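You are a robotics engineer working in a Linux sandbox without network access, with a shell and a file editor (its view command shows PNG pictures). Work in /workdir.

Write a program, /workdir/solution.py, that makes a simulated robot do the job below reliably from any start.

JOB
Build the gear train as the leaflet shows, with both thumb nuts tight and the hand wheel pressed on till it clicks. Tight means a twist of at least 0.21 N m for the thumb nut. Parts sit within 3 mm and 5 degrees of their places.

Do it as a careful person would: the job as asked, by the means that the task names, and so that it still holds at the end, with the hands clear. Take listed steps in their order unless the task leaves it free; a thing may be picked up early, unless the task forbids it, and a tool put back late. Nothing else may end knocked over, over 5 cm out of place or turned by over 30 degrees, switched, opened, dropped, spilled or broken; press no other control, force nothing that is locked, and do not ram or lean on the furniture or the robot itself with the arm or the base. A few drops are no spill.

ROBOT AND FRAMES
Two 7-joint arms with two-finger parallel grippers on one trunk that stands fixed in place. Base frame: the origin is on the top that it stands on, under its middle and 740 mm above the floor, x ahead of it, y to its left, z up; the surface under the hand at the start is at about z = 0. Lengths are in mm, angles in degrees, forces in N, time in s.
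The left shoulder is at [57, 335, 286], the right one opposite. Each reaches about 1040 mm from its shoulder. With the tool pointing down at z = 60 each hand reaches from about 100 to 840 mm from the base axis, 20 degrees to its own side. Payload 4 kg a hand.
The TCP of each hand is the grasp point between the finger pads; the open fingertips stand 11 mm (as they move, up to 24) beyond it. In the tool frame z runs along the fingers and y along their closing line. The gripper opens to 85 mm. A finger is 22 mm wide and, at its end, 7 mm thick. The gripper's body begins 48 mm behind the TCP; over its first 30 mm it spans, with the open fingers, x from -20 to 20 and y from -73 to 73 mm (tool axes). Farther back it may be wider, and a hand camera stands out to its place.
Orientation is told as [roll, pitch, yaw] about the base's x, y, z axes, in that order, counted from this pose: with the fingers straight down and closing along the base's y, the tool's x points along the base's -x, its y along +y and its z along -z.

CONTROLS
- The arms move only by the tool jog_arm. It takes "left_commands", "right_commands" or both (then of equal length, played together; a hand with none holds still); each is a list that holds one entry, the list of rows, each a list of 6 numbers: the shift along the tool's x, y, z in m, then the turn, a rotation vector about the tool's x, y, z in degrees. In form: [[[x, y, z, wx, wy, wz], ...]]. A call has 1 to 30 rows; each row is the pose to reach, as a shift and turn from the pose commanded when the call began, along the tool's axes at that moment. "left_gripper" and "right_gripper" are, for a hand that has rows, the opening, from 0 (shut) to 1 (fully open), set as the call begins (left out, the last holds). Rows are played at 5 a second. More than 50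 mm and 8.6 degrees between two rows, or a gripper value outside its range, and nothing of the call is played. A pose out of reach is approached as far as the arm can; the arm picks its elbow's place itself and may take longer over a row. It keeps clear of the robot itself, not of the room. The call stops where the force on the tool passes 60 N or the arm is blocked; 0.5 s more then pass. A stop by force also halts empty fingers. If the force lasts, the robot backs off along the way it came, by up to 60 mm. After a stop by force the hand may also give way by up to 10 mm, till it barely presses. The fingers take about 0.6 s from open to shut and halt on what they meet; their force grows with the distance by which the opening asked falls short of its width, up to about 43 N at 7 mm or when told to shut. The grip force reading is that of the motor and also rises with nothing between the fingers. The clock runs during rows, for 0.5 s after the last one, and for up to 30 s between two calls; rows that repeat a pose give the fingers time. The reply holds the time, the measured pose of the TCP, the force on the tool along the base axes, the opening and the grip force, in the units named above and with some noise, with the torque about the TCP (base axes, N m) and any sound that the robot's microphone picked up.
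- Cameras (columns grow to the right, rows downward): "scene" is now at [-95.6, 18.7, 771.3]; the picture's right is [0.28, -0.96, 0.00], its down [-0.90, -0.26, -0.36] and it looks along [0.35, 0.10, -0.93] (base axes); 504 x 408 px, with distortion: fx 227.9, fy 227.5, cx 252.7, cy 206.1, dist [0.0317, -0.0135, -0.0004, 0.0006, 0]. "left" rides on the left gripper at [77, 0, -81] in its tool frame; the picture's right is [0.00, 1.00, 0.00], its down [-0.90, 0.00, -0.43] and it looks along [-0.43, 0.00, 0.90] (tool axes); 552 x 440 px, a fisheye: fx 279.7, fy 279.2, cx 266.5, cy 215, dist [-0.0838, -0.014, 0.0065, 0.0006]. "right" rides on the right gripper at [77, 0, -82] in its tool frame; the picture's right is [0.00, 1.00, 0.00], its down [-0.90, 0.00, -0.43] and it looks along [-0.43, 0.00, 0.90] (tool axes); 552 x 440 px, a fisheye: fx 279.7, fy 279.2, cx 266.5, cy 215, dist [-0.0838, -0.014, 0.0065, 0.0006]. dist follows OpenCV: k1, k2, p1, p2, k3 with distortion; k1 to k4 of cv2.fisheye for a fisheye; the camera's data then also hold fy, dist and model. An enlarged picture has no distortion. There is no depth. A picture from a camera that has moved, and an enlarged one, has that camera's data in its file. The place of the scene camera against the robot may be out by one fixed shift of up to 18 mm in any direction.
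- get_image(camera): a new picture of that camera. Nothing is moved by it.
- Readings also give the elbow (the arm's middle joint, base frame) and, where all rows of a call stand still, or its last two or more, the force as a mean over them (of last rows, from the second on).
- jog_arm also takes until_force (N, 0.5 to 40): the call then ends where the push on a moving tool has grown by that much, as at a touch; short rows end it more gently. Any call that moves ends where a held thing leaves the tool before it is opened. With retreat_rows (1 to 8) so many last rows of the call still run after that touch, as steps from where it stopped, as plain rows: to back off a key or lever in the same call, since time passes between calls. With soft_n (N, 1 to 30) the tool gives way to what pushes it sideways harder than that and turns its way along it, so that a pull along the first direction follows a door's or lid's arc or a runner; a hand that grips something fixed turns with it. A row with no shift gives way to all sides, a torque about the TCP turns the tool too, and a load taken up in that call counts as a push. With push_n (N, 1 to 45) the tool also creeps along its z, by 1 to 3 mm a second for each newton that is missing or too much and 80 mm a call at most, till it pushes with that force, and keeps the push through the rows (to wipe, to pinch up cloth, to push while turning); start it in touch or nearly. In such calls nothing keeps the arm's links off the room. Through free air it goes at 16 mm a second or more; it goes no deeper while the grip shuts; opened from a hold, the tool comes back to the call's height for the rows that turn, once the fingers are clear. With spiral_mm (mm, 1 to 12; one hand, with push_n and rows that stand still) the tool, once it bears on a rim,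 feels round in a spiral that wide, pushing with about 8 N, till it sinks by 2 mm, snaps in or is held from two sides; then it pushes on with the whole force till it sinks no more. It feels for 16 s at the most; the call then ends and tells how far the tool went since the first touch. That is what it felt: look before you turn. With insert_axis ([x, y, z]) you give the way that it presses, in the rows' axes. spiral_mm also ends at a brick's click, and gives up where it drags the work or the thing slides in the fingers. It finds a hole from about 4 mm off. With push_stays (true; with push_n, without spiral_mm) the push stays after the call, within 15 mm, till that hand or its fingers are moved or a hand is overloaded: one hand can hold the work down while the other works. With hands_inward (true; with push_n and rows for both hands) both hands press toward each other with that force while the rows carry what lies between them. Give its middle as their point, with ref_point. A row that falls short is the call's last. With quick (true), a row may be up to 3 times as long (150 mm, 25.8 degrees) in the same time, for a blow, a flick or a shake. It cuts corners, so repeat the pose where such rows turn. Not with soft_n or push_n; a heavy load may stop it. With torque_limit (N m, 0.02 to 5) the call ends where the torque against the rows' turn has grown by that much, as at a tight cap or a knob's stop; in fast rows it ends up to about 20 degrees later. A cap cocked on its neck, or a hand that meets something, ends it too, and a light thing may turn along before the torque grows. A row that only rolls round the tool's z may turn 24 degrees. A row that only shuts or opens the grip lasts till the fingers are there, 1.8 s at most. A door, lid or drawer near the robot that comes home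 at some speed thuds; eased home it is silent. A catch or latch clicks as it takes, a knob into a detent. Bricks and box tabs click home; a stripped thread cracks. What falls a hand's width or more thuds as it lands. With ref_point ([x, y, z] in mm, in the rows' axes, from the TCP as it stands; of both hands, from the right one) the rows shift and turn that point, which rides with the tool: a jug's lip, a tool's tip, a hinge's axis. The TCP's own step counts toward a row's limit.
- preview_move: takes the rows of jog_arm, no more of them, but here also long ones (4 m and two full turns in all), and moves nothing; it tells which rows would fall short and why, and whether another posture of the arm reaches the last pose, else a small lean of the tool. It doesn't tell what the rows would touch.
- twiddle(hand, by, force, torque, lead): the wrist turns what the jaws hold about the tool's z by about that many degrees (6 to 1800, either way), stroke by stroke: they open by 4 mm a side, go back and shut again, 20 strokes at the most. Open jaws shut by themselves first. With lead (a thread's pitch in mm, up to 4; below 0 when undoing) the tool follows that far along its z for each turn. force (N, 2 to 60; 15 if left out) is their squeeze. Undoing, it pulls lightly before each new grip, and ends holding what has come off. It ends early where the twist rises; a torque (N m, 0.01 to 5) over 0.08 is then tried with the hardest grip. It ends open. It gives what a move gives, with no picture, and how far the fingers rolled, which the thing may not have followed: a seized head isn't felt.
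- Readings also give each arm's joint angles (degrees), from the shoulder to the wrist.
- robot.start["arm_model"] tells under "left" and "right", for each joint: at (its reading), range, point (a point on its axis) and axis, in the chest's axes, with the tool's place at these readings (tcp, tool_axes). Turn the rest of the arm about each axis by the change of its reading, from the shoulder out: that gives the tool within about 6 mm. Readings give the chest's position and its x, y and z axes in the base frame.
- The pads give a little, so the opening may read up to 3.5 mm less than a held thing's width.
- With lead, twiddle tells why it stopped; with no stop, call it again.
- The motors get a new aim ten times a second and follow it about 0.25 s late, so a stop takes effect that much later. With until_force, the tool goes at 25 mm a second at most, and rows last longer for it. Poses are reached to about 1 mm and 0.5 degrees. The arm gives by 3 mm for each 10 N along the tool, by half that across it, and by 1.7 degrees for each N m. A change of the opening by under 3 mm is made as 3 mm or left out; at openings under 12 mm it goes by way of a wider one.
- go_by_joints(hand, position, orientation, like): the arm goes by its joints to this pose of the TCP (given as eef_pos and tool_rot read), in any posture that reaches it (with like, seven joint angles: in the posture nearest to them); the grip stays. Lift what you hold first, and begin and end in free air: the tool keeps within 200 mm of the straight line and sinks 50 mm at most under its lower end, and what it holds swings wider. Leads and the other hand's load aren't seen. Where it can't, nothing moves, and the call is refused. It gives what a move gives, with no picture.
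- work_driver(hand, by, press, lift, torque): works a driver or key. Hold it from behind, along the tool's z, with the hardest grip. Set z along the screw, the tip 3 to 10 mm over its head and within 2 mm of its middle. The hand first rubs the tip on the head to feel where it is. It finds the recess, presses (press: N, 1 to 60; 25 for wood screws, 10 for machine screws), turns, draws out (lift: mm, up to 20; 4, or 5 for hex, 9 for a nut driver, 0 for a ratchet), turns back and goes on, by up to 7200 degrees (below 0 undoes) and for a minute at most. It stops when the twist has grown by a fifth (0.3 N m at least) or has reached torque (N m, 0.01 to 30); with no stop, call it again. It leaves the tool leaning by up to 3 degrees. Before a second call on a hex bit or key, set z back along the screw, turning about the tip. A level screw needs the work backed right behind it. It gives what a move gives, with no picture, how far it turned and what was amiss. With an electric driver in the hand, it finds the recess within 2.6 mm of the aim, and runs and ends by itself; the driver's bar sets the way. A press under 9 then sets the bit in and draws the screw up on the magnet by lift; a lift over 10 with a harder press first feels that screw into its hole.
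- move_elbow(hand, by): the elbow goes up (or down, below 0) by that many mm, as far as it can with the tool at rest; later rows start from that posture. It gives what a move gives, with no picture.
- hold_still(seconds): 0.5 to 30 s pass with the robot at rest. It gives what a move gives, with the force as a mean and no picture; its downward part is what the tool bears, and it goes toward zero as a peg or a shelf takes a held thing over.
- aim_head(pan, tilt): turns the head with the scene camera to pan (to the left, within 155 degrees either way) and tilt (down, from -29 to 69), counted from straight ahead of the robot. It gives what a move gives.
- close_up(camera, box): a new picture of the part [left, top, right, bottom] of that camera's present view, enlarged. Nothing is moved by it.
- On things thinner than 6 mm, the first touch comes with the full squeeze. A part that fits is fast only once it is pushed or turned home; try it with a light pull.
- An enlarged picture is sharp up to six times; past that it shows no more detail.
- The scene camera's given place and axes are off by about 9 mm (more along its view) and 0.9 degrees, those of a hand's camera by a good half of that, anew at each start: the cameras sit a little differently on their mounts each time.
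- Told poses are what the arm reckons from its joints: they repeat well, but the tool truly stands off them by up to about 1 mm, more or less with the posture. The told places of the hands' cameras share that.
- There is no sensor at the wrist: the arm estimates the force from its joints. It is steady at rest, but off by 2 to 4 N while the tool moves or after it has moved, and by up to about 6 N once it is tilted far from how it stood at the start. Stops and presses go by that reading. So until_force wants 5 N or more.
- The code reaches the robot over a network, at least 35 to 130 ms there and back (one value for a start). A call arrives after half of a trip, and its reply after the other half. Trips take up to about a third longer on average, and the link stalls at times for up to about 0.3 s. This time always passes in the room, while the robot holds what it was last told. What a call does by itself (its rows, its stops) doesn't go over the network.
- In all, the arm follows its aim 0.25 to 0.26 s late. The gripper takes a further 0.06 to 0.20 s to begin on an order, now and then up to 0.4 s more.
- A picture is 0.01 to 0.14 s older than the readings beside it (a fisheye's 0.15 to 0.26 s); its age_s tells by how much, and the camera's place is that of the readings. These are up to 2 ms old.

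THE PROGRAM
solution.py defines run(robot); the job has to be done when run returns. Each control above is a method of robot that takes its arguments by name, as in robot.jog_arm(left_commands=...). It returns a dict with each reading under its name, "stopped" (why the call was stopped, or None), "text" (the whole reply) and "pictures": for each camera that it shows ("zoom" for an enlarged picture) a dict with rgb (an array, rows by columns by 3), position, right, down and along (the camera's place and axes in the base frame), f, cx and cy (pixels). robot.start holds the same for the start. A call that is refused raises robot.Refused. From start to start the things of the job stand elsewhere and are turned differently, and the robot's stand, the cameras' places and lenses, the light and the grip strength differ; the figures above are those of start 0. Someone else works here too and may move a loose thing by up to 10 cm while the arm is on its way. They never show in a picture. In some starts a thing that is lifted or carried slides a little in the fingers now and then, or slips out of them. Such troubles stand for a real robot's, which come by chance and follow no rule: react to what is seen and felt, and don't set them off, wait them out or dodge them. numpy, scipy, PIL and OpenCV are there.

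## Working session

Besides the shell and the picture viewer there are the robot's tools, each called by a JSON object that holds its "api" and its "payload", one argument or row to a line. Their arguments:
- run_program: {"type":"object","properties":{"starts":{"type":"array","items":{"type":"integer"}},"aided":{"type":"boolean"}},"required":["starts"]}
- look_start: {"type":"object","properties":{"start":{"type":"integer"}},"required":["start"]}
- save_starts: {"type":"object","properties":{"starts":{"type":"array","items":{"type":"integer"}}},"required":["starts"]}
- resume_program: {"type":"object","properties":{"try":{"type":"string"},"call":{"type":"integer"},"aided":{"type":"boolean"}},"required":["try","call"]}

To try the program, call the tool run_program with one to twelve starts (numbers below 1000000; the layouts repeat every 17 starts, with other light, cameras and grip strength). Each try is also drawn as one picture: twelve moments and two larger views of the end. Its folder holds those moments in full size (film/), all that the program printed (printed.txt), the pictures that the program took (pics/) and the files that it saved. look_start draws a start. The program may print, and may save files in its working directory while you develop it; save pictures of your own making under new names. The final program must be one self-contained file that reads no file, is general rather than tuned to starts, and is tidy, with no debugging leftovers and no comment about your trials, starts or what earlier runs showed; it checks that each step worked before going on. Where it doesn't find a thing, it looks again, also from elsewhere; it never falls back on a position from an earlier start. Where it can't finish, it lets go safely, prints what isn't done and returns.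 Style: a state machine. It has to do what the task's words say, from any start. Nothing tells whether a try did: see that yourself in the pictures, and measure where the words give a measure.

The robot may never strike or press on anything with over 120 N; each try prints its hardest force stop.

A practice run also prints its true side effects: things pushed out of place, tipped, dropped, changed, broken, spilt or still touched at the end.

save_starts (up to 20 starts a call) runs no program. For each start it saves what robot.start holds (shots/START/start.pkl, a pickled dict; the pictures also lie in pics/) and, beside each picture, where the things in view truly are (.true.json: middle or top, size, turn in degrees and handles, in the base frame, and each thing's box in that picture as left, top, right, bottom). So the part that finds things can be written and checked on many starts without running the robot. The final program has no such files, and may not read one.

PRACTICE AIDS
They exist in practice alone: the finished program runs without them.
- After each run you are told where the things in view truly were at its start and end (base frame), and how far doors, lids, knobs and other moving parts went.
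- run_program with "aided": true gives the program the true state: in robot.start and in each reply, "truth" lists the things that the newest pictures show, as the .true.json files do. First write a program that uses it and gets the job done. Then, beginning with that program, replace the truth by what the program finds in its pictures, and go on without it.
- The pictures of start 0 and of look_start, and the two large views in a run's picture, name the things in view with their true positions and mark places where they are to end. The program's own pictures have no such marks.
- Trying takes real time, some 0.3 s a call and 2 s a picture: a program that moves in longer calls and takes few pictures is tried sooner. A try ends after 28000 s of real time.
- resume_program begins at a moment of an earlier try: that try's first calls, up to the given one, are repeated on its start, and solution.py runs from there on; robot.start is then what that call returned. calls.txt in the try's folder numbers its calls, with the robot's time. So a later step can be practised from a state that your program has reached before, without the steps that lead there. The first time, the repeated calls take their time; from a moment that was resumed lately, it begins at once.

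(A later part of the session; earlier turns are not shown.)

```bash
cd /workdir; cat src/10_model.py src/20_view.py
```

```text
"""Builds the gear train of the leaflet with a two-armed robot, as a state machine.

Lengths are in mm, angles in degrees and forces in N, all in the robot's base frame.
A hand pose is (x, y, z, heading, lean): the heading points to the hand's camera side,
and the lean tips the fingers toward that side. A placement is (x, y, z, yaw).
"""
import copy
import functools
import itertools
import math
import re
from dataclasses import dataclass, field, replace

import cv2
import numpy as np
from scipy.ndimage import map_coordinates
from scipy.spatial.transform import Rotation

# ---------------------------------------------------------------------------- the kit


@dataclass(frozen=True)
class Kind:
    name: str
    colours: tuple
    profile: tuple      # (radius, bottom, top) of each round section, from the foot up
    width: float        # across the place where it is held
    grip: float         # height of the fingertips over its foot while it is held
    safe_tilt: float    # from which it surely settles back on its foot
    falls: tuple = ()   # the tilts at which it may come to rest on a level top

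    @property
    def height(self):
        return max(top for _, _, top in self.profile)

    @property
    def radius(self):
        return max(radius for radius, _, _ in self.profile)

    @property
    def centre(self):
        """The height of its centre of mass."""
        radii, bottoms, tops = np.transpose(self.profile)
        return np.average((bottoms + tops) / 2, weights=radii ** 2 * (tops - bottoms))


RED = Kind("red gear", ("red",), ((23, 0, 8), (7.5, 8, 40)),
           width=15, grip=14, safe_tilt=40, falls=(90, 121))
YELLOW = Kind("yellow gear", ("yellow",), ((12, 0, 10), (23, 10, 18), (7.5, 18, 40)),
              width=15, grip=22, safe_tilt=40, falls=(40, 90, 131))
GREEN = Kind("green gear", ("green",), ((12, 0, 10), (23, 10, 18), (7.5, 18, 30)),
             width=15, grip=21.5, safe_tilt=55, falls=(90, 151, 180))
SPACER = Kind("short spacer", ("grey", "white"), ((7.5, 0, 10),),
              width=15, grip=1.8, safe_tilt=20, falls=(90,))
PINION = Kind("blue pinion", ("blue",), ((7.5, 0, 40), (11.5, 20, 28), (5.8, 40, 64)),
              width=12, grip=42, safe_tilt=7, falls=(73, 103))
PILLAR = Kind("long pillar", ("black", "murky"), ((9, 0, 43),),
              width=18, grip=15, safe_tilt=9, falls=(90,))
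BRIDGE = Kind("bearing bridge", ("white",), ((13, 0, 6),),
              width=26, grip=-3, safe_tilt=5)
NUT = Kind("thumb nut", ("orange",), ((8, 0, 3), (13, 3, 15)),
           width=28, grip=2.5, safe_tilt=20, falls=(90, 180))
WHEEL = Kind("hand wheel", ("purple",), ((10, 0, 10), (16.5, 10, 22)),
             width=35, grip=6, safe_tilt=15, falls=(55, 90, 180))
TEETH_OUT = 1.12            # teeth and lobes stand so far out, relative to the profiles


@dataclass(frozen=True)
class Step:
    kind: Kind
    station: float      # along the row of pins
    seat: float         # height of the part's foot once it is home
    entry: float        # height of its foot where it meets its pin
    let_go: float       # height of its foot at which the hand is done lowering it
    meshes: bool = False


STEPS = (
    Step(RED, -54, 12, 63, 12),
    Step(YELLOW, -18, 12, 63, 12, meshes=True),
    Step(SPACER, 18, 12, 63, 33),
    Step(GREEN, 18, 22, 63, 22, meshes=True),
    Step(PINION, 54, 12, 46, 12, meshes=True),
    Step(PILLAR, -98, 10, 73, 10),
    Step(PILLAR, 98, 10, 73, 10),
    Step(BRIDGE, 0, 53, 76, 53),
    Step(NUT, -98, 59, 73, 66),
    Step(NUT, 98, 59, 73, 66),
    Step(WHEEL, 54, 66, 76, 67),
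)

PLATE_HALF = (127.5, 46.0)
PLATE_TOP = 10.0
PINS = ((-98, 73), (-54, 63), (-18, 63), (18, 63), (54, 46), (98, 73))     # station and top
PIN_RADIUS = 4.0
BRIDGE_HALF = (112.0, 13.0)
BRIDGE_RING = 54.0
STAND_OFFSET = 85.0         # from the row of pins to the bridge on its stand
STAND_HALF = (72.0, 16.0)
STAND_POST = 46.0
STAND_TOP = 16.0
RACK_OFFSET = (220.0, 28.0, 0.0)    # of the small plate with pegs
RACK_HALF = (71.0, 17.0)
RACK_TOP = 6.0
RACK_PEGS = (-48.0, 0.0, 48.0)
LEAFLET_HALF_WIDTH = 211.0
LEAFLET_DEPTH = 190.0
LEAFLET_RIDGE = (150.0, 260.0)  # behind and above the middle of its front edge
TOOTH_HEIGHT = 10.0
THREAD_LEAD = 1.25

# ---------------------------------------------------------------------------- geometry

TOOL_DOWN = np.diag([-1.0, 1.0, -1.0])
UP = np.array([0.0, 0.0, 1.0])
BALL = np.array([way / np.linalg.norm(way) for way in itertools.product((-1, 0, 1), repeat=3)
                 if any(way)])


class Setback(Exception):
    """An action did not go as planned."""


def cheapest(options, cost):
    """The options whose cost is not endless, the cheapest first."""
    costs = [cost(option) for option in options]
    return [options[i] for i in np.argsort(costs, kind="stable") if costs[i] < math.inf]


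def wrap(angle):
    return (angle + 180.0) % 360.0 - 180.0


def direction(angle):
    return np.array([math.cos(math.radians(angle)), math.sin(math.radians(angle)), 0.0])


def bearing(vector):
    vector = np.asarray(vector)
    return np.degrees(np.arctan2(vector[..., 1], vector[..., 0]))


def distance(a, b):
    """Distance as seen from above."""
    return math.hypot(a[0] - b[0], a[1] - b[1])


def to_base(placement, points):
    """Points given in a placed thing's own frame, in the base frame."""
    axes = np.array([direction(placement[3]), direction(placement[3] + 90), UP])
    return np.asarray(points, float) @ axes + placement[:3]


def to_local(placement, points):
    axes = np.array([direction(placement[3]), direction(placement[3] + 90), UP])
    return (np.asarray(points, float) - placement[:3]) @ axes.T


def attitude(poses):
    """The tool's axes (as columns) at one pose or at many."""
    poses = np.asarray(poses, float)
    angles = np.stack([poses[..., 4], poses[..., 3] + 180.0], -1)
    return Rotation.from_euler("yz", angles, degrees=True).as_matrix() @ TOOL_DOWN


def at_height(pose, z):
    return np.array([pose[0], pose[1], z, *pose[3:]])


def subdivide(waypoints, step, turn):
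    """Poses along the waypoints, without the first, at most so far apart."""
    poses = []
    for a, b in zip(waypoints, waypoints[1:]):
        change = b - a
        count = max(1, math.ceil(np.linalg.norm(change[:3]) / step),
                    math.ceil(np.linalg.norm(change[3:]) / turn))
        poses += [a + change * (i + 1) / count for i in range(count)]
    return np.array(poses)


def disc(centre, radius, count=24):
    angles = np.linspace(0, 2 * np.pi, count, endpoint=False)
    return np.asarray(centre, float) + radius * np.c_[np.cos(angles), np.sin(angles), 0 * angles]


def cylinder(centre, radius, bottom, top):
    return np.concatenate([disc((*centre[:2], z), radius) for z in (bottom, top)])


def grid(xs, ys, z=0.0):
    return np.array([(x, y, z) for x in xs for y in ys], float)


def rectangle(half, z, count=2):
    """Points round a level rectangle, so many on each side."""
    corners = np.array([(1, 1), (-1, 1), (-1, -1), (1, -1), (1, 1)]) * half
    sides = [np.linspace(a, b, count - 1, endpoint=False) for a, b in zip(corners, corners[1:])]
    return np.c_[np.concatenate(sides), np.full(4 * (count - 1), z)]


def slab(half, bottom, top, count=2):
    return np.concatenate([rectangle(half, z, count) for z in (bottom, top)])


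@functools.cache
def shape(kind):
    """The convex pieces of a part, each as points in the part's own frame."""
    if kind is BRIDGE:
        return [slab(BRIDGE_HALF, 0, kind.height, 7)]
    return [cylinder((0, 0), *section) for section in kind.profile]


@dataclass(eq=False)
class Part:
    kind: Kind
    foot: np.ndarray    # the middle of its underside
    yaw: float = 0.0    # the way that it tilts; of the bridge, the way to its ring
    tilt: float = 0.0
    quality: float = 1.0    # how well it matched the picture that showed it
    checked: bool = False   # whether a look from several sides has told how it lies

    def place(self, points):
        turn = Rotation.from_euler("yz", [self.tilt, self.yaw], degrees=True)
        return np.asarray(points, float) @ turn.as_matrix().T + self.foot

    @property
    def solids(self):
        return [self.place(solid) for solid in shape(self.kind)]

    @property
    def points(self):
        return np.concatenate(self.solids)

    @property
    def middle(self):
        return self.place((0, 0, self.kind.centre))

    @property
    def bottom(self):
        return self.points[:, 2].min()

    @property
    def fallen(self):
        return abs(self.tilt) > 12

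    @property
    def toppled(self):
        return self.fallen and self.kind is not BRIDGE

    @property
    def colours(self):
        """A toppled nut shows its brass neck."""
        return self.kind.colours + (("yellow",) if self.kind is NUT and self.toppled else ())

    @property
    def directed(self):
        """Whether its yaw matters."""
        return self.fallen and self.tilt < 168 or self.kind is BRIDGE

    def moved(self, shift, yaw=0.0, tilt=0.0):
        """The part as it lies after a shift and a turn about its middle."""
        turned = replace(self, yaw=self.yaw + yaw, tilt=self.tilt + tilt)
        return replace(turned, foot=self.foot + shift + self.middle - turned.middle)


# ---------------------------------------------------------------------------- pictures


class View:
    """A picture with its camera; the mount corrects the camera's told place and axes."""

    def __init__(self, picture, mount=np.zeros(6)):
        self.picture = picture
        self.rgb = picture["rgb"]
        self.focal = np.array([picture["f"], picture.get("fy", picture["f"])])
        self.centre = np.array([picture["cx"], picture["cy"]])
        u, _, vt = np.linalg.svd([picture["right"], picture["down"], picture["along"]])
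        self.told_axes = u @ vt
        self.remount(mount)

    def remount(self, mount):
        self.position = self.picture["position"] + mount[:3] @ self.told_axes
        self.axes = Rotation.from_rotvec(mount[3:], degrees=True).as_matrix().T @ self.told_axes
        return self

    def project(self, points):
        local = (np.asarray(points, float) - self.position) @ self.axes.T
        across, depth = local[..., :2], local[..., 2:]
        if self.picture.get("model") == "fisheye":
            radius = np.linalg.norm(across, axis=-1, keepdims=True) + 1e-9
            angle = np.arctan2(radius, depth)
            bent = angle * np.polyval([*self.picture["dist"][3::-1], 1.0], angle ** 2)
            return across * bent / radius * self.focal + self.centre
        return across / np.maximum(depth, 1.0) * self.focal + self.centre

    def on_level(self, pixels, z):
        """Where the rays through pixels of an enlarged picture meet a height."""
        slopes = (np.asarray(pixels, float) - self.centre) / self.focal
        rays = slopes @ self.axes[:2] + self.axes[2]
        return self.position + rays * ((z - self.position[2]) / rays[..., 2:])


def enlarge(link, name, whole, points, spread=1.5):
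    """An enlarged picture of the part of a camera's whole view that holds the points."""
    pixels = np.clip(whole.project(points), whole.centre - spread * whole.focal,
                     whole.centre + spread * whole.focal)
    size = np.array(whole.rgb.shape[1::-1])
    low, high = np.clip(pixels.min(0), 0, size - 24), np.clip(pixels.max(0), 24, size)
    box = [int(edge) for edge in (*low, *np.maximum(high, low + 24))]
    return link("close_up", camera=name, box=box)["pictures"]["zoom"]
```

```bash
cd /workdir; cat src/25_sight.py src/60_eyes.py
```

```text
# ---------------------------------------------------------------------------- outlines

WOOD_SHARES = (0.435, 0.345, 0.22)      # of red, green and blue in the table's colour
NEUTRAL = (0.24, 0.30, 0.46)
PALETTE = {     # relative to the table's colour: the three shares, least and most brightness
    "wood": ((0.333, 0.333, 0.333), 0.62, 1.5),
    "murky": ((0.333, 0.333, 0.333), 0.0, 0.42),
    "red": ((0.57, 0.19, 0.24), 0.12, 0.9),
    "orange": ((0.50, 0.30, 0.20), 0.25, 1.2),
    "yellow": ((0.41, 0.42, 0.17), 0.2, 1.3),
    "green": ((0.15, 0.49, 0.36), 0.1, 0.9),
    "blue": ((0.12, 0.23, 0.65), 0.2, 1.2),
    "purple": ((0.21, 0.17, 0.62), 0.2, 1.3),
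    "black": ((0.28, 0.31, 0.41), 0.0, 0.33),
    "grey": (NEUTRAL, 0.6, 1.15),
    "white": (NEUTRAL, 1.55, 9.0),
}


def pixels_like(rgb, colour, tolerance):
    """The lit pixels that have about the hue of a colour, and their share of the picture."""
    pixels = cv2.blur(rgb, (5, 5))[::4, ::4].reshape(-1, 3).astype(float)
    total = pixels.sum(1) + 1
    gaps = np.linalg.norm(pixels / total[:, None] - np.divide(colour, sum(colour)), axis=1)
    alike = (gaps < tolerance) & (total > 110)
    return pixels[alike], alike.mean()


def wood_colour(rgb, before=None):
    """The table's colour in a picture; as it was before, if too little of it shows.

    In a camera's first picture, whatever its cast, it is the warmest of the common colours.
    """
    if before is None:
        pixels, _ = pixels_like(rgb, WOOD_SHARES, 0.13)
        coolness = pixels[:, 2] / pixels[:, 0]
        before = np.median(pixels[coolness <= np.percentile(coolness, 35)], 0)
    for _ in range(3):
        pixels, share = pixels_like(rgb, before, 0.04)
        if share > 0.08:
            before = np.median(pixels, 0)
    return before


def holes(mask):
    """The small gaps in a mask."""
    _, labels, boxes, _ = cv2.connectedComponentsWithStats(np.uint8(~mask))
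    return (boxes[:, cv2.CC_STAT_AREA] < mask.size / 50)[labels] & ~mask


def hulls(mask):
    """The convex hulls of those patches of a mask that fill most of theirs."""
    filled = np.zeros(mask.shape, np.uint8)
    for outline in cv2.findContours(np.uint8(mask), cv2.RETR_EXTERNAL, cv2.CHAIN_APPROX_SIMPLE)[0]:
        hull = cv2.convexHull(outline)
        if cv2.contourArea(outline) > cv2.contourArea(hull) / 2:
            cv2.fillConvexPoly(filled, hull, 1)
    return filled > 0


class Sight(View):
    """A view whose pixels are sorted by colour, and of which some are hidden by known things."""

    def __init__(self, picture, mount, wood):
        super().__init__(picture, mount)
        relative = cv2.GaussianBlur(self.rgb.astype(np.float32), (0, 0), 0.8) / wood
        relative = (relative + 0.08 * np.array(NEUTRAL)).astype(np.float32)
        shares, level = relative / relative.sum(2, keepdims=True), np.log(relative.mean(2))
        self.gaps = {}
        for name, (own, least, most) in PALETTE.items():
            excess = level - np.clip(level, math.log(least + 1e-3), math.log(most))
            self.gaps[name] = np.hypot(np.linalg.norm(shares - np.float32(own), axis=2),
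                                       0.2 * excess)
        self.maps = {}
        self.hidden = np.zeros(self.rgb.shape[:2], bool)

    def likeness(self, colours):
        """From 1 on these colours to -1 on the others."""
        if colours not in self.maps:
            own = np.min([self.gaps[name] for name in colours], 0)
            other = np.min([gap for name, gap in self.gaps.items() if name not in colours], 0)
            likeness = np.clip(2 * (other - own) / (other + own + 0.01), -1, 1)
            if colours == PILLAR.colours:
                sheen = self.gaps["grey"] == other
                likeness[sheen & hulls(likeness > 0)] = 1
            if "wood" not in colours:
                likeness[holes(likeness > 0)] = 1
            self.maps[colours] = likeness
        return np.where(self.hidden, 0, self.maps[colours])

    def scale(self, point):
        """Pixels to the mm at a point."""
        return self.focal[0] / max((point - self.position) @ self.axes[2], 20.0)

    def sample(self, image, pixels):
        return map_coordinates(image, [pixels[..., 1], pixels[..., 0]], order=1)

    def cover(self, solids, margin=0.0):
        """The pixels that convex solids cover."""
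        mask = np.zeros(self.rgb.shape[:2], np.uint8)
        for solid in solids:
            ahead = solid[(solid - self.position) @ self.axes[2] > 15]
            if len(ahead) > 2:
                hull = cv2.convexHull(np.int32(np.round(self.project(ahead) * 8)))
                cv2.fillConvexPoly(mask, hull, 1, shift=3)
                if margin:
                    width = min(100, round(2 * margin * self.scale(ahead.mean(0))))
                    cv2.polylines(mask, [hull], True, 1, max(1, width), shift=3)
        return mask > 0

    def without(self, solids, margin=0.0):
        """This sight with some more things hidden."""
        sight = copy.copy(self)
        sight.hidden = self.hidden | self.cover(solids, margin)
        return sight

    def share_seen(self, solids):
        points = np.concatenate(solids)
        points = (points + points.mean(0)) / 2
        if np.min((points - self.position) @ self.axes[2]) < 30:
            return 0.0
        return self.sample(np.float32(~self.hidden), self.project(points)).mean()

    def agreement(self, colours, solids):
        """How well a patch of colour and the solids overlap, from 0 to 1, their very edge aside."""
        inside = self.cover(solids)
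        width = 2 * max(1, round(0.7 * self.scale(solids[0].mean(0)))) + 1
        edge = cv2.morphologyEx(np.uint8(inside), cv2.MORPH_GRADIENT, np.ones((width, width))) > 0
        counted = self.cover(solids, 8.0) & ~edge & ~self.hidden
        inside, patch = inside[counted], self.likeness(colours)[counted] > 0
        return (inside & patch).sum() / ((inside | patch).sum() + 1)

    def match(self, pattern, places, yaws):
        """The placement at which a pattern best shows, and how well, from -1 to 1.

        The pattern pairs colours with the points of a thing that should show them.
        """
        scores = np.zeros((len(yaws), len(places)))
        for colours, points in pattern:
            likeness = self.likeness(colours)
            for row, yaw in zip(scores, yaws):
                placed = places[:, None] + to_base((0, 0, 0, yaw), points)
                row += self.sample(likeness, self.project(placed)).mean(1) / len(pattern)
        turn, place = np.unravel_index(scores.argmax(), scores.shape)
        return np.array([*places[place], yaws[turn]]), scores.max()

    def patches(self, colours, z):
        """The middle pixel of each whole patch of these colours, and its area at a height."""
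        mask = self.likeness(colours) > 0
        if colours == PILLAR.colours:       # the fringe of a hidden dark thing is no patch
            mask = self.maps[colours] > 0
        _, labels, boxes, middles = cv2.connectedComponentsWithStats(np.uint8(mask))
        cut = {0, *labels[[0, -1]].ravel(), *labels[:, [0, -1]].ravel()}
        whole = set(np.unique(labels[~self.hidden])) - cut
        return [(pixel, area / self.scale(self.on_level(pixel, z)) ** 2)
                for label, (pixel, area) in enumerate(zip(middles, boxes[:, cv2.CC_STAT_AREA]))
                if area > 20 and label in whole]


class Trace:
    """Points along the outline of some solids, each with where that edge shows in a picture."""

    def __init__(self, sight, likeness, solids, reach):
        points = np.concatenate(solids)
        pixels = sight.project(points)
        self.sight, self.scale = sight, sight.scale(points.mean(0))
        blends, normals, first = [], [], 0
        for solid in solids:
            own = np.float32(pixels[first:first + len(solid)])
            corners = first + cv2.convexHull(own, returnPoints=False).ravel()
            sides = pixels[np.roll(corners, -1)] - pixels[corners]
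            lengths = np.r_[0, np.cumsum(np.linalg.norm(sides, axis=1))]
            marks = np.arange(0, lengths[-1], max(self.scale, lengths[-1] / 200))
            side, share = np.divmod(np.interp(marks, lengths, np.arange(len(lengths))), 1)
            side = side.astype(int) % len(corners)
            blends.append(np.c_[corners[side], np.roll(corners, -1)[side], share])
            normals.append(sides[side, ::-1] * (1, -1) / np.diff(lengths)[side, None])
            first += len(solid)
        self.blends, self.normals = np.concatenate(blends), np.concatenate(normals)
        self.find_edges(likeness, sight.cover(solids), self.pixels(points), reach * self.scale)

    def pixels(self, points):
        a, b = points[self.blends[:, :2].T.astype(int)]
        return self.sight.project(a + (b - a) * self.blends[:, 2:])

    def find_edges(self, likeness, covered, outline, reach):
        steps = np.linspace(-1, 1, 41) * max(reach, 3.0)
        profiles = self.sight.sample(likeness, outline[:, None]
                                     + steps[:, None] * self.normals[:, None])
        sums = np.cumsum(profiles, 1)
        last, rows = np.minimum(sums.argmax(1), len(steps) - 2), np.arange(len(outline))
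        inner, outer = profiles[rows, last], profiles[rows, last + 1]
        offsets = steps[last] + (steps[1] - steps[0]) * inner / np.maximum(inner - outer, 1e-6)
        good = (inner > 0) & (outer < 0) & (sums[rows, last] > 2)
        good &= sums[rows, last] - sums[:, -1] > 2
        good &= self.sight.sample(np.float32(covered), outline + 2.5 * self.normals) < 0.5
        self.edges = (outline + offsets[:, None] * self.normals)[good]
        self.blends, self.normals = self.blends[good], self.normals[good]

    def misses(self, points):
        return ((self.pixels(points) - self.edges) * self.normals).sum(1) / self.scale


def fit(sights, colours, solids_at, spreads, reaches):
    """The changes, of about these spreads, that lay the solids' outline on the edges of a colour.

    Each round looks for edges within its reach. The outline may be wider or narrower all round.
    """
    likenesses = [sight.likeness(colours) for sight in sights]
    changes = np.zeros(len(spreads))
    stiffness = np.diag(1 / np.r_[spreads, 0.7] ** 2)
    for reach in reaches:
        solids = solids_at(changes)
        traces = [Trace(sight, likeness, solids, reach)
                  for sight, likeness in zip(sights, likenesses) if sight.share_seen(solids)]

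        def misses(values):
            points = np.concatenate(solids_at(values))
            return np.concatenate([[]] + [trace.misses(points) for trace in traces])

        base = misses(changes)
        slopes = [(misses(changes + nudge) - base) / 0.05 for nudge in 0.05 * np.eye(len(changes))]
        slopes = np.array([*slopes, np.ones(len(base))])
        weights = np.ones(len(base))
        for _ in range(5):
            step = -np.linalg.solve(slopes * weights @ slopes.T + stiffness,
                                    slopes * weights @ base + stiffness @ np.r_[changes, 0])
            weights = 1 / (1 + ((base + step @ slopes) / (reach / 3)) ** 2) ** 2
        changes = changes + step[:-1]
    solids_at(changes)
    return changes


# ---------------------------------------------------------------------------- finding things

GOOD_MATCH = 0.9            # of an outline with a patch, from which a part is plainly seen
FAIR_MATCH = 0.68
MOSTLY = 0.6                # of a part has to be in sight for it to be judged
SHADES = {SPACER: (1.0, math.inf), PILLAR: (0.0, 0.62)}     # of colourless parts on the grey plate
UNDERSIDES = {NUT: 6.3, WHEEL: 1.5}     # the radius at which the brass neck or the bore shows
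HEAD_TILT = 66.0
TILES = grid((90, 440), (-390, 0, 390))     # the middles of the head camera's enlarged pictures
TILE_HALF = (210.0, 230.0)
DARK = ("grey", "black")
NOT_WHITE = ("wood", *DARK)
PLATE_PATTERN = (
    (DARK, grid(range(-115, 116, 23), (-35, 0, 35), PLATE_TOP)),
    (("wood",), rectangle(np.add(PLATE_HALF, 12), 0, 8)),
    (("white", "blue"), grid(range(-100, 101, 20), [STAND_OFFSET], STAND_TOP + 6)))
BRIDGE_PATTERN = (      # about the middle of its ring
    (("blue",), disc((0, 0, 0), 8.5, 12)),
    (("white",), grid(range(-160, 55, 12), (-8, 8))),
    (NOT_WHITE, grid(range(-160, 55, 12), (-19, 19))))
ROUND_PLATE = rectangle((165, 100), PLATE_TOP, 5) + (0, 28, 0)
LEAFLET_SLOPE = np.array([(1, 0, 0), (0, *LEAFLET_RIDGE), (0, 0, 0)])
LEAFLET_FACE = grid((-LEAFLET_HALF_WIDTH, LEAFLET_HALF_WIDTH), (0, 1)) @ LEAFLET_SLOPE
LEAFLET_PATTERN = (
    (("white",), (rectangle((200, 0.47), 0, 15) + (0, 0.5, 0)) @ LEAFLET_SLOPE),
    (("white", "grey"), grid(range(-180, 181, 30), (0.1, 0.2, 0.5, 0.8)) @ LEAFLET_SLOPE),
    (("wood",), (rectangle((224, 0.54), 0, 15) + (0, 0.5, 0)) @ LEAFLET_SLOPE))


def rated(sights, part):
    quality = np.mean([sight.agreement(part.colours, part.solids) for sight in sights])
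    return replace(part, quality=quality)


def best_of(parts):
    return max(parts, key=lambda part: part.quality)


def clearly_better(part, usual):
    return part.quality > usual.quality + np.clip((1 - usual.quality) / 2, 0.015, 0.06)


def refined(sights, part, freely=False):
    """The part laid onto its outline; freely, also in its height and its tilt."""
    def changed(changes):
        return part.moved(changes[:3], *changes[3:])

    turns = part.directed
    spreads = np.array([10, 10, 8 * freely, 15 * turns, 8 * turns * freely]) + 0.01
    changes = fit(sights, part.colours, lambda changes: changed(changes).solids, spreads,
                  (10, 6, 6, 6))
    return rated(sights, changed(changes))


def lies(kind, tilts):
    """The ways in which a round part may lie at these tilts, on a level of height 0."""
    for tilt, yaw in itertools.product(tilts, range(0, 360, 20)):
        part = Part(kind, np.zeros(3), yaw, tilt)
        if part.directed or yaw == 0:
            yield part.moved(-part.middle * (1, 1, 0) - part.bottom * UP)


def likeliest(sights, parts, freely=False):
    """Of the ways that a part may lie, the first, unless another matches clearly better."""
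    first = refined(sights, parts[0], freely)
    if first.quality > GOOD_MATCH and len(sights) == 1:
        return first
    likely = cheapest(parts[1:], lambda part: -rated(sights, part).quality)[:3]
    best = best_of(refined(sights, part, freely) for part in likely)
    return best if best.fallen and clearly_better(best, first) else first


def bridge_at(sights, pixel, z):
    """The bridge at a height, with its blue ring at a pixel of the first sight."""
    place = sights[0].on_level([pixel], z + BRIDGE.height)
    ring, _ = sights[0].match(BRIDGE_PATTERN, place, range(0, 360, 2))
    foot = to_base(ring, (-BRIDGE_RING, 0, -BRIDGE.height))
    return rated(sights, refined(sights[:1], Part(BRIDGE, foot, ring[3])))


def sighted(sights, part):
    """Where the lines of sight through the patches nearest to a part meet."""
    weights, sums = 0.001 * np.eye(3), 0.001 * part.middle
    for sight in sights:
        seen = [sight.on_level(pixel, part.middle[2])
                for pixel, area in sight.patches(part.kind.colours, part.middle[2])
                if area > part.kind.radius ** 2]
        for point in sorted(seen, key=lambda point: distance(point, part.middle))[:1]:
            ray = (point - sight.position) / np.linalg.norm(point - sight.position)
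            across = np.eye(3) - np.outer(ray, ray)
            weights, sums = weights + across, sums + across @ point
    return np.linalg.solve(weights, sums)


def contrast(sight, image, part, first, second):
    """How bright an image is at some points of a part's top, against some others."""
    image, top = cv2.blur(np.float32(image), (3, 3)), part.kind.height * UP
    pixels = (sight.project(part.place(points + top)) for points in (first, second))
    first, second = (np.median(sight.sample(image, some)) + 5 for some in pixels)
    return first / second


def shade(sight, part):
    """How bright the top of a part is against what shows beside it."""
    return contrast(sight, sight.rgb.mean(2), part, disc((0, 0, 0), part.kind.radius - 1.5, 48),
                    grid((-6, 0, 6), (-16, 16)))


def shows_underside(sights, part):
    """A nut or the wheel has much the same outline on its head, but is less red near its axis."""
    part = refined(sights, part, freely=True)
    rings = [disc((0, 0, 0), radius) for radius in (UNDERSIDES[part.kind], part.kind.radius - 2.5)]
    return np.median([contrast(sight, sight.rgb[..., 0], part, *rings) for sight in sights]) < 0.82


def register(sights, plate, mount, spreads):
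    """The camera's mount and the plate's placement that best explain sights of the plate.

    The spreads are those of the camera's place, of its axes and of the plate's place.
    """
    def placement(changes):
        return plate + np.insert(changes[6:], 2, 0)

    def outline(changes):
        for sight in sights:
            sight.remount(mount + changes[:6])
        return [to_base(placement(changes), slab(PLATE_HALF, 4, PLATE_TOP, 9))]

    spreads = np.repeat(spreads, 3) * np.r_[np.ones(8), 0.2] + 0.001
    changes = fit(sights, DARK, outline, spreads, (18, 12, 8, 4, 2, 1.5, 1))
    return mount + changes[:6], placement(changes)


def near(sight, pattern, rough, name):
    """A thing's placement, in a closer sight than the one that gave its rough placement."""
    places = rough[:3] + grid(range(-36, 37, 3), range(-36, 37, 3))
    placement, score = sight.match(pattern, places, rough[3] + np.arange(-9, 10, 1.5))
    if score < 0.3:
        raise Setback(f"the {name} is not to be seen")
    return placement


class Eyes:
    """Finds things in the cameras' pictures, and keeps the bench up to date."""

    def __init__(self, link, bench):
        self.link, self.bench = link, bench
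        self.mount = np.zeros(6)    # of the head's camera
        self.whole = None           # its whole view
        self.woods = {name: wood_colour(picture["rgb"])
                      for name, picture in link.robot.start["pictures"].items()}

    def sight(self, camera, picture, mount):
        """A picture sorted by colour, against the table's colour in it or in the one before."""
        self.woods[camera] = wood_colour(picture["rgb"], self.woods[camera])
        return Sight(picture, mount, self.woods[camera])

    def head_sight(self, points):
        sight = self.sight("scene", enlarge(self.link, "scene", self.whole, points), self.mount)
        return sight.without([solid for arm in self.bench.arms for solid in arm.solids])

    def hand_sight(self, arm, points):
        fingers = [(radius * BALL + centre) @ arm.axes.T + arm.position
                   for *centre, radius in hand_spheres(arm.opening) if centre[2] > -80]
        return self.sight(arm.side, arm.picture(points), arm.mount).without(fingers, 1.5)

    # ------------------------------------------------------------------ the fixed things

    def survey(self, pan):
        self.link("aim_head", pan=pan, tilt=HEAD_TILT)
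        self.link("hold_still", seconds=0.5)
        self.mount = np.zeros(6)
        picture = self.link("get_image", camera="scene")["pictures"]["scene"]
        self.whole = self.sight("scene", picture, self.mount)
        rough, _ = self.whole.match(PLATE_PATTERN, grid(range(60, 650, 12), range(-500, 501, 12)),
                                    range(0, 360, 9))
        sight = self.head_sight(to_base(rough, ROUND_PLATE))
        rough = near(sight, PLATE_PATTERN, rough, "plate")
        _, plate = register([sight], rough, self.mount, (0, 0, 10))
        self.bench.plate, self.bench.leaflet = plate, self.find_leaflet(plate)

    def find_leaflet(self, plate):
        """It stands behind the plate and faces the same way."""
        places = to_base(plate, grid(range(-252, 253, 6), range(110, 400, 6)))
        rough, _ = self.whole.match(LEAFLET_PATTERN, places, plate[3] + np.arange(-12, 13, 2))
        sight = self.head_sight(to_base(rough, LEAFLET_FACE * 1.2 - (0, 40, 0)))
        rough = near(sight, LEAFLET_PATTERN, rough, "leaflet")

        def placement(changes):
            return rough + np.insert(changes, 2, 0)

        return placement(fit([sight], ("white",),
                             lambda changes: [to_base(placement(changes), LEAFLET_FACE)],
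                             (10, 10, 2), (10, 5, 3)))

    def calibrate(self, arm, sights):
        """Finds both the plate and how the camera sits on the hand, from sights all round it."""
        if len(sights) < 3:
            raise Setback(f"the {arm.side} hand cannot look round the base plate")
        rough = [near(sight, PLATE_PATTERN, self.bench.plate, "plate") for sight in sights]
        arm.mount, arm.plate = register(sights, np.mean(rough, 0), arm.mount, (4, 0.7, 10))

    def anchor(self, plate):
        """Corrects the head's camera by the plate as the hands have found it."""
        sight = self.head_sight(to_base(self.bench.plate, ROUND_PLATE))
        shift = sight.told_axes @ (plate - self.bench.plate)[:3]
        self.mount, _ = register([sight], plate, self.mount + np.r_[shift, 0, 0, 0], (10, 0.9, 0))
        self.whole.remount(self.mount)
        self.bench.plate, self.bench.leaflet = plate, self.find_leaflet(plate)

    # ------------------------------------------------------------------ the loose parts

    def look_round(self):
        self.bench.tiles = [self.head_sight(middle + rectangle(TILE_HALF, 0)) for middle in TILES]
        self.update(self.bench.tiles)

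    def blind_spots(self):
        """The places on the table that the robot's own shoulders and trunk hide from the head."""
        eye = self.whole.position
        hiders = [arm.shoulder + 50 * UP for arm in self.bench.arms] + [BRACKET.max(0) * (1, 0, 1)]
        return [eye + (hider - eye) * eye[2] / (eye[2] - hider[2]) for hider in hiders]

    def focus(self, sight, kind, but=None):
        """The sight without the known things that could hide a part or be taken for one."""
        bench = self.bench
        solids = [solid for part in bench.parts if part is not but for solid in part.solids]
        if kind is not BRIDGE:
            solids += [solid for part in bench.mounted for solid in part.solids] + bench.pins()
        if kind is SPACER:
            solids += bench.fixtures()
        return sight.without(solids, 2.0).without(bench.scenery(), 5.0)

    def update(self, sights):
        for kind in self.bench.wanted():
            for sight in sights:
                self.follow(sight, kind)
                self.discover(self.focus(sight, kind), kind)

    def follow(self, sight, kind):
        """Finds the known parts again, or forgets them where their places are seen empty."""
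        for part in self.bench.loose(kind):
            own = self.focus(sight, kind, but=part)
            if own.share_seen(part.solids) > MOSTLY:
                self.bench.parts.remove(part)
                if part.checked or kind is BRIDGE:
                    self.take_in(own, refined([own], part))
                else:
                    self.take_in(own, self.round_part(own, kind, own.project(part.middle)))

    def discover(self, sight, kind):
        if kind is not BRIDGE:
            for pixel, area in sight.patches(kind.colours, kind.centre):
                if kind.radius ** 2 < area < 4 * kind.radius * (kind.height + kind.radius):
                    self.take_in(sight, self.round_part(sight, kind, pixel))
        elif not self.bench.loose(BRIDGE):
            for part in cheapest(list(self.bridges([sight])), lambda part: -part.quality)[:1]:
                self.take_in(sight, part)

    def take_in(self, sight, part):
        known = any(distance(other.middle, part.middle) < 12
                    for other in self.bench.loose(part.kind))
        if (not known and part.quality > FAIR_MATCH and self.bench.holds(part.foot)
                and sight.share_seen(part.solids) > MOSTLY):
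            self.bench.parts.append(part)

    def round_part(self, sight, kind, pixel):
        floor = self.bench.floor(sight.on_level(pixel, kind.centre))
        return likeliest([sight], [
            lie.moved(sight.on_level(pixel, floor + lie.middle[2]) - lie.middle)
            for lie in lies(kind, (0, *kind.falls))])

    def bridges(self, sights):
        """The bridge, at its likeliest height, for each blue patch that might be its ring."""
        for pixel, area in sights[0].patches(("blue",), STAND_TOP):
            if 120 < area < 1200:
                part = bridge_at(sights, pixel, STAND_TOP)
                if len(sights) > 1 or part.quality > 0.3 and not self.bench.rests_plainly(part):
                    part = best_of(bridge_at(sights, pixel, z) for z in range(0, 80, 15))
                yield part

    def examine(self, part, sights):
        """Finds from the first three clear sights how a part lies, and how high."""
        sights = (self.focus(sight, part.kind, but=part) for sight in sights)
        clear = (sight for sight in sights if sight.share_seen(part.solids) > MOSTLY)
        sights = list(itertools.islice(clear, 3))
        self.bench.parts.remove(part)
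        if len(sights) == 1:
            part = refined(sights, part)
        elif sights and part.kind is BRIDGE:
            part = best_of([rated(sights, part), *self.bridges(sights)])
            part = refined(sights, part, freely=True)
        elif sights:
            part = self.lying(sights, part.kind, sighted(sights, part))
        if part.quality > FAIR_MATCH:
            self.bench.parts.append(replace(part, checked=True))

    def lying(self, sights, kind, middle):
        """A round part that rests on the level, unless it is clearly propped on something."""
        falls, tilts = (0, *kind.falls), range(0, 181, 20)
        if kind in UNDERSIDES:
            order = -1 if shows_underside(sights, Part(kind, middle - kind.centre * UP)) else 1
            falls, tilts = falls[::order][:-1], tilts[::order][:-3]
        below = at_height(middle, self.bench.floor(middle))
        resting = likeliest(sights, [lie.moved(below) for lie in lies(kind, falls)])
        propped = likeliest(sights, [lie.moved(middle - lie.middle) for lie in lies(kind, tilts)],
                            freely=True)
        sunk = clearances(self.bench.fixture_blocks(0), resting.points).min() < -3
        return propped if sunk or clearly_better(propped, resting) else resting

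    def part_on_pin(self, arm, step):
        """The step's part at whatever height it sits on its pin; None if it is not there."""
        kind = step.kind
        part = Part(kind, to_base(arm.plate, (step.station, 0, step.seat)), arm.plate[3])
        sight = self.hand_sight(arm, np.concatenate([part.points, disc(part.middle, 55)]))
        if kind in SHADES:
            return part if SHADES[kind][0] < shade(sight, part) < SHADES[kind][1] else None
        part = best_of(rated([sight], part.moved(rise * UP)) for rise in range(-3, 60, 3))
        shift = fit([sight], kind.colours, lambda shift: part.moved(shift).solids,
                    (0.05, 0.05, 5), (6, 6, 6))
        part = rated([sight], part.moved(shift))
        return replace(part, checked=True) if part.quality > 0.5 else None
```

```bash
cd /workdir; cat src/70_task.py
```

```text
# ---------------------------------------------------------------------------- the job

STATES_PER_STEP = 120       # after so many states without a finished step, it gives up
HEAD_PANS = (0, 35, -35)
SIDES = (-90, 0, 90, 135, 45, -45, -135)    # from which a hand looks at a part
LOOKOUTS = grid((-70, 130, 330, 530), range(-500, 501, 200))
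MESH_TURNS = (12, -12, 6, -6, 18, 0, -15, 9, -3, 15, -9, 3)
SPIRALS = (3, 5, 8)
SLIDE = 7.0                 # by so much a part may have slid in the fingers
SNUG_TORQUE, FIRM_TORQUE = 0.3, 0.42     # N m
SEATING_FORCE, PRESS_FORCE = 10.0, 45.0


class Builder:
    """The state machine: each state is a method that returns the next one."""

    def __init__(self, robot):
        self.link = Link(robot)
        self.arms = [Arm(self.link, side) for side in ("left", "right")]
        self.bench = Bench(self.arms)
        self.eyes = Eyes(self.link, self.bench)
        self.planner = Planner(self.bench)
        self.pans = itertools.cycle(HEAD_PANS)
        self.steps = list(STEPS)
        self.plan = None
        self.grip = None        # while a part is held
        self.begin_step()

    def begin_step(self):
        self.patience = STATES_PER_STEP
        self.part = None        # the one being worked on, as it last stood
        self.wary = False       # after a setback, a part may lie in any way
        self.at_pin = False     # from lowering the part onto its pin till the look at it there
        self.sank = False       # whether the hand felt it go all the way down
        self.fastened = False   # whether a nut felt tight, the bridge level or the wheel clicked
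        self.link.sounds.clear()
        self.planner.tried.clear()
        self.looks = self.look_elsewhere()

    @property
    def step(self):
        return self.steps[0]

    @property
    def arm(self):
        return self.plan.arm

    def run(self):
        state = self.survey
        while state and self.steps and self.patience > 0:
            self.patience -= 1
            try:
                state = state()
            except Setback as setback:
                print(f"{self.step.kind.name}: {setback}")
                self.patience -= 5
                state = self.recover
        self.finish()

    # ------------------------------------------------------------------ getting to know the bench

    def survey(self):
        for arm in self.arms:
            arm.rise(PARK_HEIGHT)
        for arm in self.arms:
            if not arm.parked:
                arm.follow(arm.swing(arm.pose, arm.rest), opening=FULL_OPENING)
                arm.park()
        self.eyes.survey(next(self.pans))
        return self.calibrate

    def calibrate(self):
        bench = self.bench
        for arm in self.arms:
            stops = bench.visit(arm, to_base(bench.plate, (0, 20, 0)), (-120, -60, 0, 60, 120))
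            self.eyes.calibrate(arm, [self.eyes.hand_sight(arm, to_base(bench.plate, ROUND_PLATE))
                                      for _ in stops])
        bench.give_way_to(None)
        self.eyes.anchor(np.mean([arm.plate for arm in self.arms], 0))
        bench.measured = True
        return self.take_stock

    def take_stock(self):
        self.bench.give_way_to(None)
        self.eyes.look_round()
        return self.find

    def candidates(self):
        return self.bench.loose(self.step.kind)

    def find(self):
        if not self.candidates():
            return self.search
        pin = to_base(self.bench.plate, (self.step.station, 0, 0))
        part = self.part = min(self.candidates(),
                               key=lambda part: distance(part.foot, pin) + 1000 * part.fallen)
        trusted = part.checked or self.bench.rests_plainly(part) and not self.wary
        return self.choose_grasp if trusted else self.examine

    def search(self):
        for _ in self.looks:
            if self.candidates():
                return self.find
        print(f"{self.step.kind.name}: it is nowhere to be seen")
        return None

    def look_elsewhere(self):
        """Looks from where the hand is, from the head, then from all over; yields after each."""
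        bench, eyes = self.bench, self.eyes
        last = [] if self.part is None else [self.part.foot * (1, 1, 0)]
        for arm, point in itertools.product(self.arms, last):
            if not arm.parked:
                yield eyes.update([eyes.hand_sight(arm, disc(point, 170))])
        bench.give_way_to(None)
        yield eyes.look_round()
        likely = last + sorted(eyes.blind_spots(), key=lambda point: distance(point, bench.plate))
        others = sorted(LOOKOUTS, key=lambda point: distance(point, [*last, bench.plate][0]))
        for point in filter(bench.holds, likely + others):
            arm = bench.handiest(point)[0]
            for _ in itertools.islice(bench.visit(arm, point, (0, 70, -70), (180.0,)), 2):
                yield eyes.update([eyes.hand_sight(arm, disc(point, 190))])

    def examine(self):
        """Finds from several sides how the part lies."""
        part, bench = self.part, self.bench
        round_it = np.concatenate([part.points, disc(part.middle, 75)])
        self.eyes.examine(part, (
            self.eyes.hand_sight(arm, round_it) for arm in bench.handiest(part.foot)
            for _ in bench.visit(arm, part.middle, SIDES, (TRAVEL_HEIGHT,))))
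        return self.find

    # ------------------------------------------------------------------ fetching a part

    def choose_grasp(self):
        self.plan = self.planner.plan(self.part, self.step)
        return self.approach

    def grasp_pose(self):
        return self.plan.hold.pose(self.arm, self.part)

    def approach(self):
        """Comes down in two stages and looks at each, since things may be moved meanwhile."""
        hold = self.plan.hold
        self.planner.tried.append(self.grasp_pose())
        self.bench.travel(self.arm, at_height(self.grasp_pose(), TRAVEL_HEIGHT),
                          opening=hold.opening)
        if not self.still_there(110):
            return self.find
        self.arm.follow([at_height(self.grasp_pose(), TRAVEL_HEIGHT - 5)])
        self.descend(max(self.part.points[:, 2].max() + 12, 48) + finger_reach(hold.width))
        if not self.still_there(75):
            self.arm.rise(TRAVEL_HEIGHT)
            return self.find
        return self.grasp

    def still_there(self, radius):
        """Looks at the part and round it; tells whether the chosen grasp still suits."""
        before, hold = self.part, self.plan.hold
        round_it = np.concatenate([before.points, disc(before.foot, radius)])
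        self.eyes.update([self.eyes.hand_sight(self.arm, round_it)])
        same = [part for part in self.candidates() if distance(part.middle, before.middle) < 25
                and abs(part.tilt - before.tilt) < 12]
        if not same:
            return False
        self.part = min(same, key=lambda part: distance(part.middle, before.middle))
        blocks = self.planner.obstacles(self.part, hold.width, hold.room)
        return room_at(self.arm, self.grasp_pose(), hold.opening, blocks) > -1

    def descend(self, z):
        if self.arm.lower(z):
            raise Setback("the fingers met something on the way down")

    def grasp(self):
        arm, part, pose = self.arm, self.part, self.grasp_pose()
        self.bench.parts.remove(part)
        arm.settle(at_height(pose, arm.position[2]))
        self.descend(pose[2])
        arm.set_opening(0)
        if not -4 < arm.opening - self.plan.hold.width < 5:
            raise Setback(f"the fingers closed to {arm.opening} mm")
        self.grip = Grip(arm, part, self.plan.hold, arm.pose)
        self.looks = self.look_elsewhere()
        if self.plan.spot is None and distance(arm.position, self.on_pin(0)) < 4:
            return self.seat
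        arm.follow([self.grip.lifted(arm.pose)], step=20)
        self.check_grip()
        return self.carry

    def holding(self):
        """A part that has dropped down its pin leaves the fingers shut on that pin."""
        return (self.grip is not None and self.arm.squeezing
                and not (self.at_pin and self.arm.opening < self.plan.hold.width - 5))

    def check_grip(self):
        if not self.holding():
            raise Setback("it has slipped out of the fingers")
        if not -5 < self.arm.opening - self.plan.hold.width < 6:
            raise Setback("it has turned in the fingers")

    def on_pin(self, z):
        pin = to_base(self.arm.plate, (self.step.station, 0, z))
        return self.grip.pose_for(pin, self.plan.goal_heading)

    def goal(self):
        if self.plan.spot is None:
            return self.on_pin(self.step.entry + 7)
        return self.grip.standing(self.plan.spot, self.plan.goal_heading)

    def carry(self):
        self.bench.travel(self.arm, self.grip.lifted(self.goal()), self.grip.body, step=28)
        self.check_grip()
        return self.align if self.plan.spot is None else self.set_down

    def set_down(self):
        arm, pose = self.arm, self.goal()
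        self.planner.tried.append(pose)
        arm.follow([self.grip.lifted(pose)])
        arm.lower(pose[2] - 2)
        if arm.position[2] > pose[2] + 18 or not self.holding():
            raise Setback("it did not reach the table")
        self.part = self.grip.part_at(arm.pose)
        self.part.foot[2] -= self.part.bottom
        self.bench.parts.append(self.part)
        self.let_go()
        return self.find

    def let_go(self):
        self.arm.set_opening(self.plan.hold.width + FINGER_ROOM - 2)
        self.grip = None
        self.arm.rise(TRAVEL_HEIGHT)

    # ------------------------------------------------------------------ fitting it

    def align(self):
        self.arm.settle(self.goal())
        return self.seat

    def gap(self):
        """How far the held part still has to go down."""
        return self.grip.part_at(self.arm.pose).foot[2] - self.step.let_go

    def seat(self):
        """Lowers the part down its pin, feeling for the pin and for the gaps between teeth."""
        arm, step = self.arm, self.step
        self.at_pin, self.sank = True, False
        turns, spirals = list(MESH_TURNS if step.meshes else ()), list(SPIRALS)
        while self.gap() > 3 and spirals:
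            touched = arm.lower(self.on_pin(step.let_go - 2)[2])
            self.check_grip()
            maybe_on_top = touched and self.gap() + SLIDE > step.entry - step.let_go
            if 3 < self.gap() < TOOTH_HEIGHT + 6 and turns:
                clear = arm.pose + (0, 0, 3, 0, 0)
                arm.follow([clear, np.r_[clear[:3], self.on_pin(0)[3] + turns.pop(0), clear[4]]])
            elif self.gap() > 3 or maybe_on_top:
                arm.jog([STILL] * 5, push_n=SEATING_FORCE, spiral_mm=spirals.pop(0))
        if self.gap() > step.entry - step.let_go - 2.5:
            raise Setback("it does not go onto its pin")
        self.sank = self.gap() < 3
        return {BRIDGE: self.bed, NUT: self.tighten, WHEEL: self.press}.get(step.kind, self.leave)

    def leave(self):
        self.let_go()
        return self.inspect

    def touch(self):
        """Lets go and sets the shut fingertips on the part; tells how high over its seat it is."""
        arm, step = self.arm, self.step
        top = step.seat + step.kind.height + finger_reach(0)
        self.let_go()
        arm.set_opening(0)
        arm.settle(arm.wound(to_base(arm.plate, (step.station, 0, TRAVEL_HEIGHT)), arm.pose[3]))
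        arm.lower(top - 3)
        return arm.position[2] - top

    def draw_back(self):
        self.arm.jog([[0.0, 0.0, -0.008 * row, 0.0, 0.0, 0.0] for row in (1, 2, 3, 3)])
        self.arm.rise(TRAVEL_HEIGHT + 10)
        self.arm.set_opening(self.step.kind.width + FINGER_ROOM)

    def bed(self):
        """Rubs the bridge down, since one end may have caught on its stud's shoulder."""
        self.arm.jog([STILL] * 5, push_n=SEATING_FORCE, spiral_mm=SPIRALS[self.wary])
        self.fastened = self.touch() < 2
        self.draw_back()
        return self.inspect

    def tighten(self):
        """Turns the nut down, from a fresh grip if the hand is not right over the stud."""
        arm, step = self.arm, self.step
        nut = Part(NUT, to_base(arm.plate, (step.station, 0, step.let_go)))
        pose = Hold.usual(nut, self.plan.goal_heading).pose(arm, nut)
        self.grip = None
        if np.linalg.norm(arm.position - pose[:3]) > 2.5:
            arm.set_opening(NUT.width + FINGER_ROOM)
            arm.settle(pose)
        self.sank = not arm.twist(720, SNUG_TORQUE)
        snug = not self.sank or any(arm.twist(1800, SNUG_TORQUE) for _ in range(4))
        self.fastened = snug and (arm.twist(90, FIRM_TORQUE) or arm.twist(720, SNUG_TORQUE))
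        return self.leave

    def clicked(self):
        return any("snap" in sound or "click" in sound for sound in self.link.sounds)

    def press(self):
        """Pushes on the wheel with the shut fingertips till it clicks."""
        self.touch()
        self.arm.jog([STILL] * 15, push_n=PRESS_FORCE)
        if not self.clicked():
            self.arm.jog([[0.0, 0.0, 0.001 * row, 0.0, 0.0, 0.0] for row in (1, 2, 3, 3, 3)])
        self.fastened = self.clicked()
        self.draw_back()
        return self.inspect

    def inspect(self):
        step = self.step
        self.at_pin = False
        part = self.eyes.part_on_pin(self.arm, step)
        if part is None:
            raise Setback("it is not on its pin")
        loose = step.kind in (BRIDGE, NUT, WHEEL) and not self.fastened
        if loose or abs(part.foot[2] - step.seat) > (7 if self.sank else 5):
            self.bench.parts.append(part)
            raise Setback("it is not home")
        part.foot[2] = step.seat
        self.bench.mounted.append(part)
        self.steps.pop(0)
        self.begin_step()
        return self.find

    # ------------------------------------------------------------------ when things go wrong

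    def recover(self):
        self.wary = True
        self.looks = self.look_elsewhere()
        if self.holding():
            return self.put_aside
        self.grip = None
        for arm in self.arms:
            if not arm.parked:
                if arm.squeezing:
                    arm.set_opening(arm.opening + TIGHT_ROOM + 3)
                arm.rise(TRAVEL_HEIGHT)
        if self.at_pin:
            return self.inspect
        return self.take_stock if self.bench.measured else self.survey

    def put_aside(self):
        """Finds a free spot for the held part, so that it can be taken afresh."""
        arm, grip, part = self.arm, self.grip, self.part
        self.grip = None        # so that what does not come up at once is let go
        arm.rise(grip.lifted(arm.pose)[2])
        self.grip, self.at_pin = grip, False
        spots = self.planner.free_spots(part, self.step)[:24:3] + [part.foot * (1, 1, 0)]
        for spot, pose in self.planner.releases(grip, spots):
            if self.bench.way_to(arm, grip.lifted(pose), grip.body):
                self.plan = replace(self.plan, goal_heading=pose[3], spot=spot)
                return self.carry
        return None

    def finish(self):
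        try:
            if self.holding():
                self.arm.lower(self.grip.lifted(self.arm.pose, -2)[2])
                self.let_go()
            if self.bench.plate is not None:
                self.bench.give_way_to(None)
        except Setback as setback:
            print(f"While clearing the hands: {setback}")
        if self.steps:
            print("Not done:", ", ".join(step.kind.name for step in self.steps))


def run(robot):
    Builder(robot).run()
```

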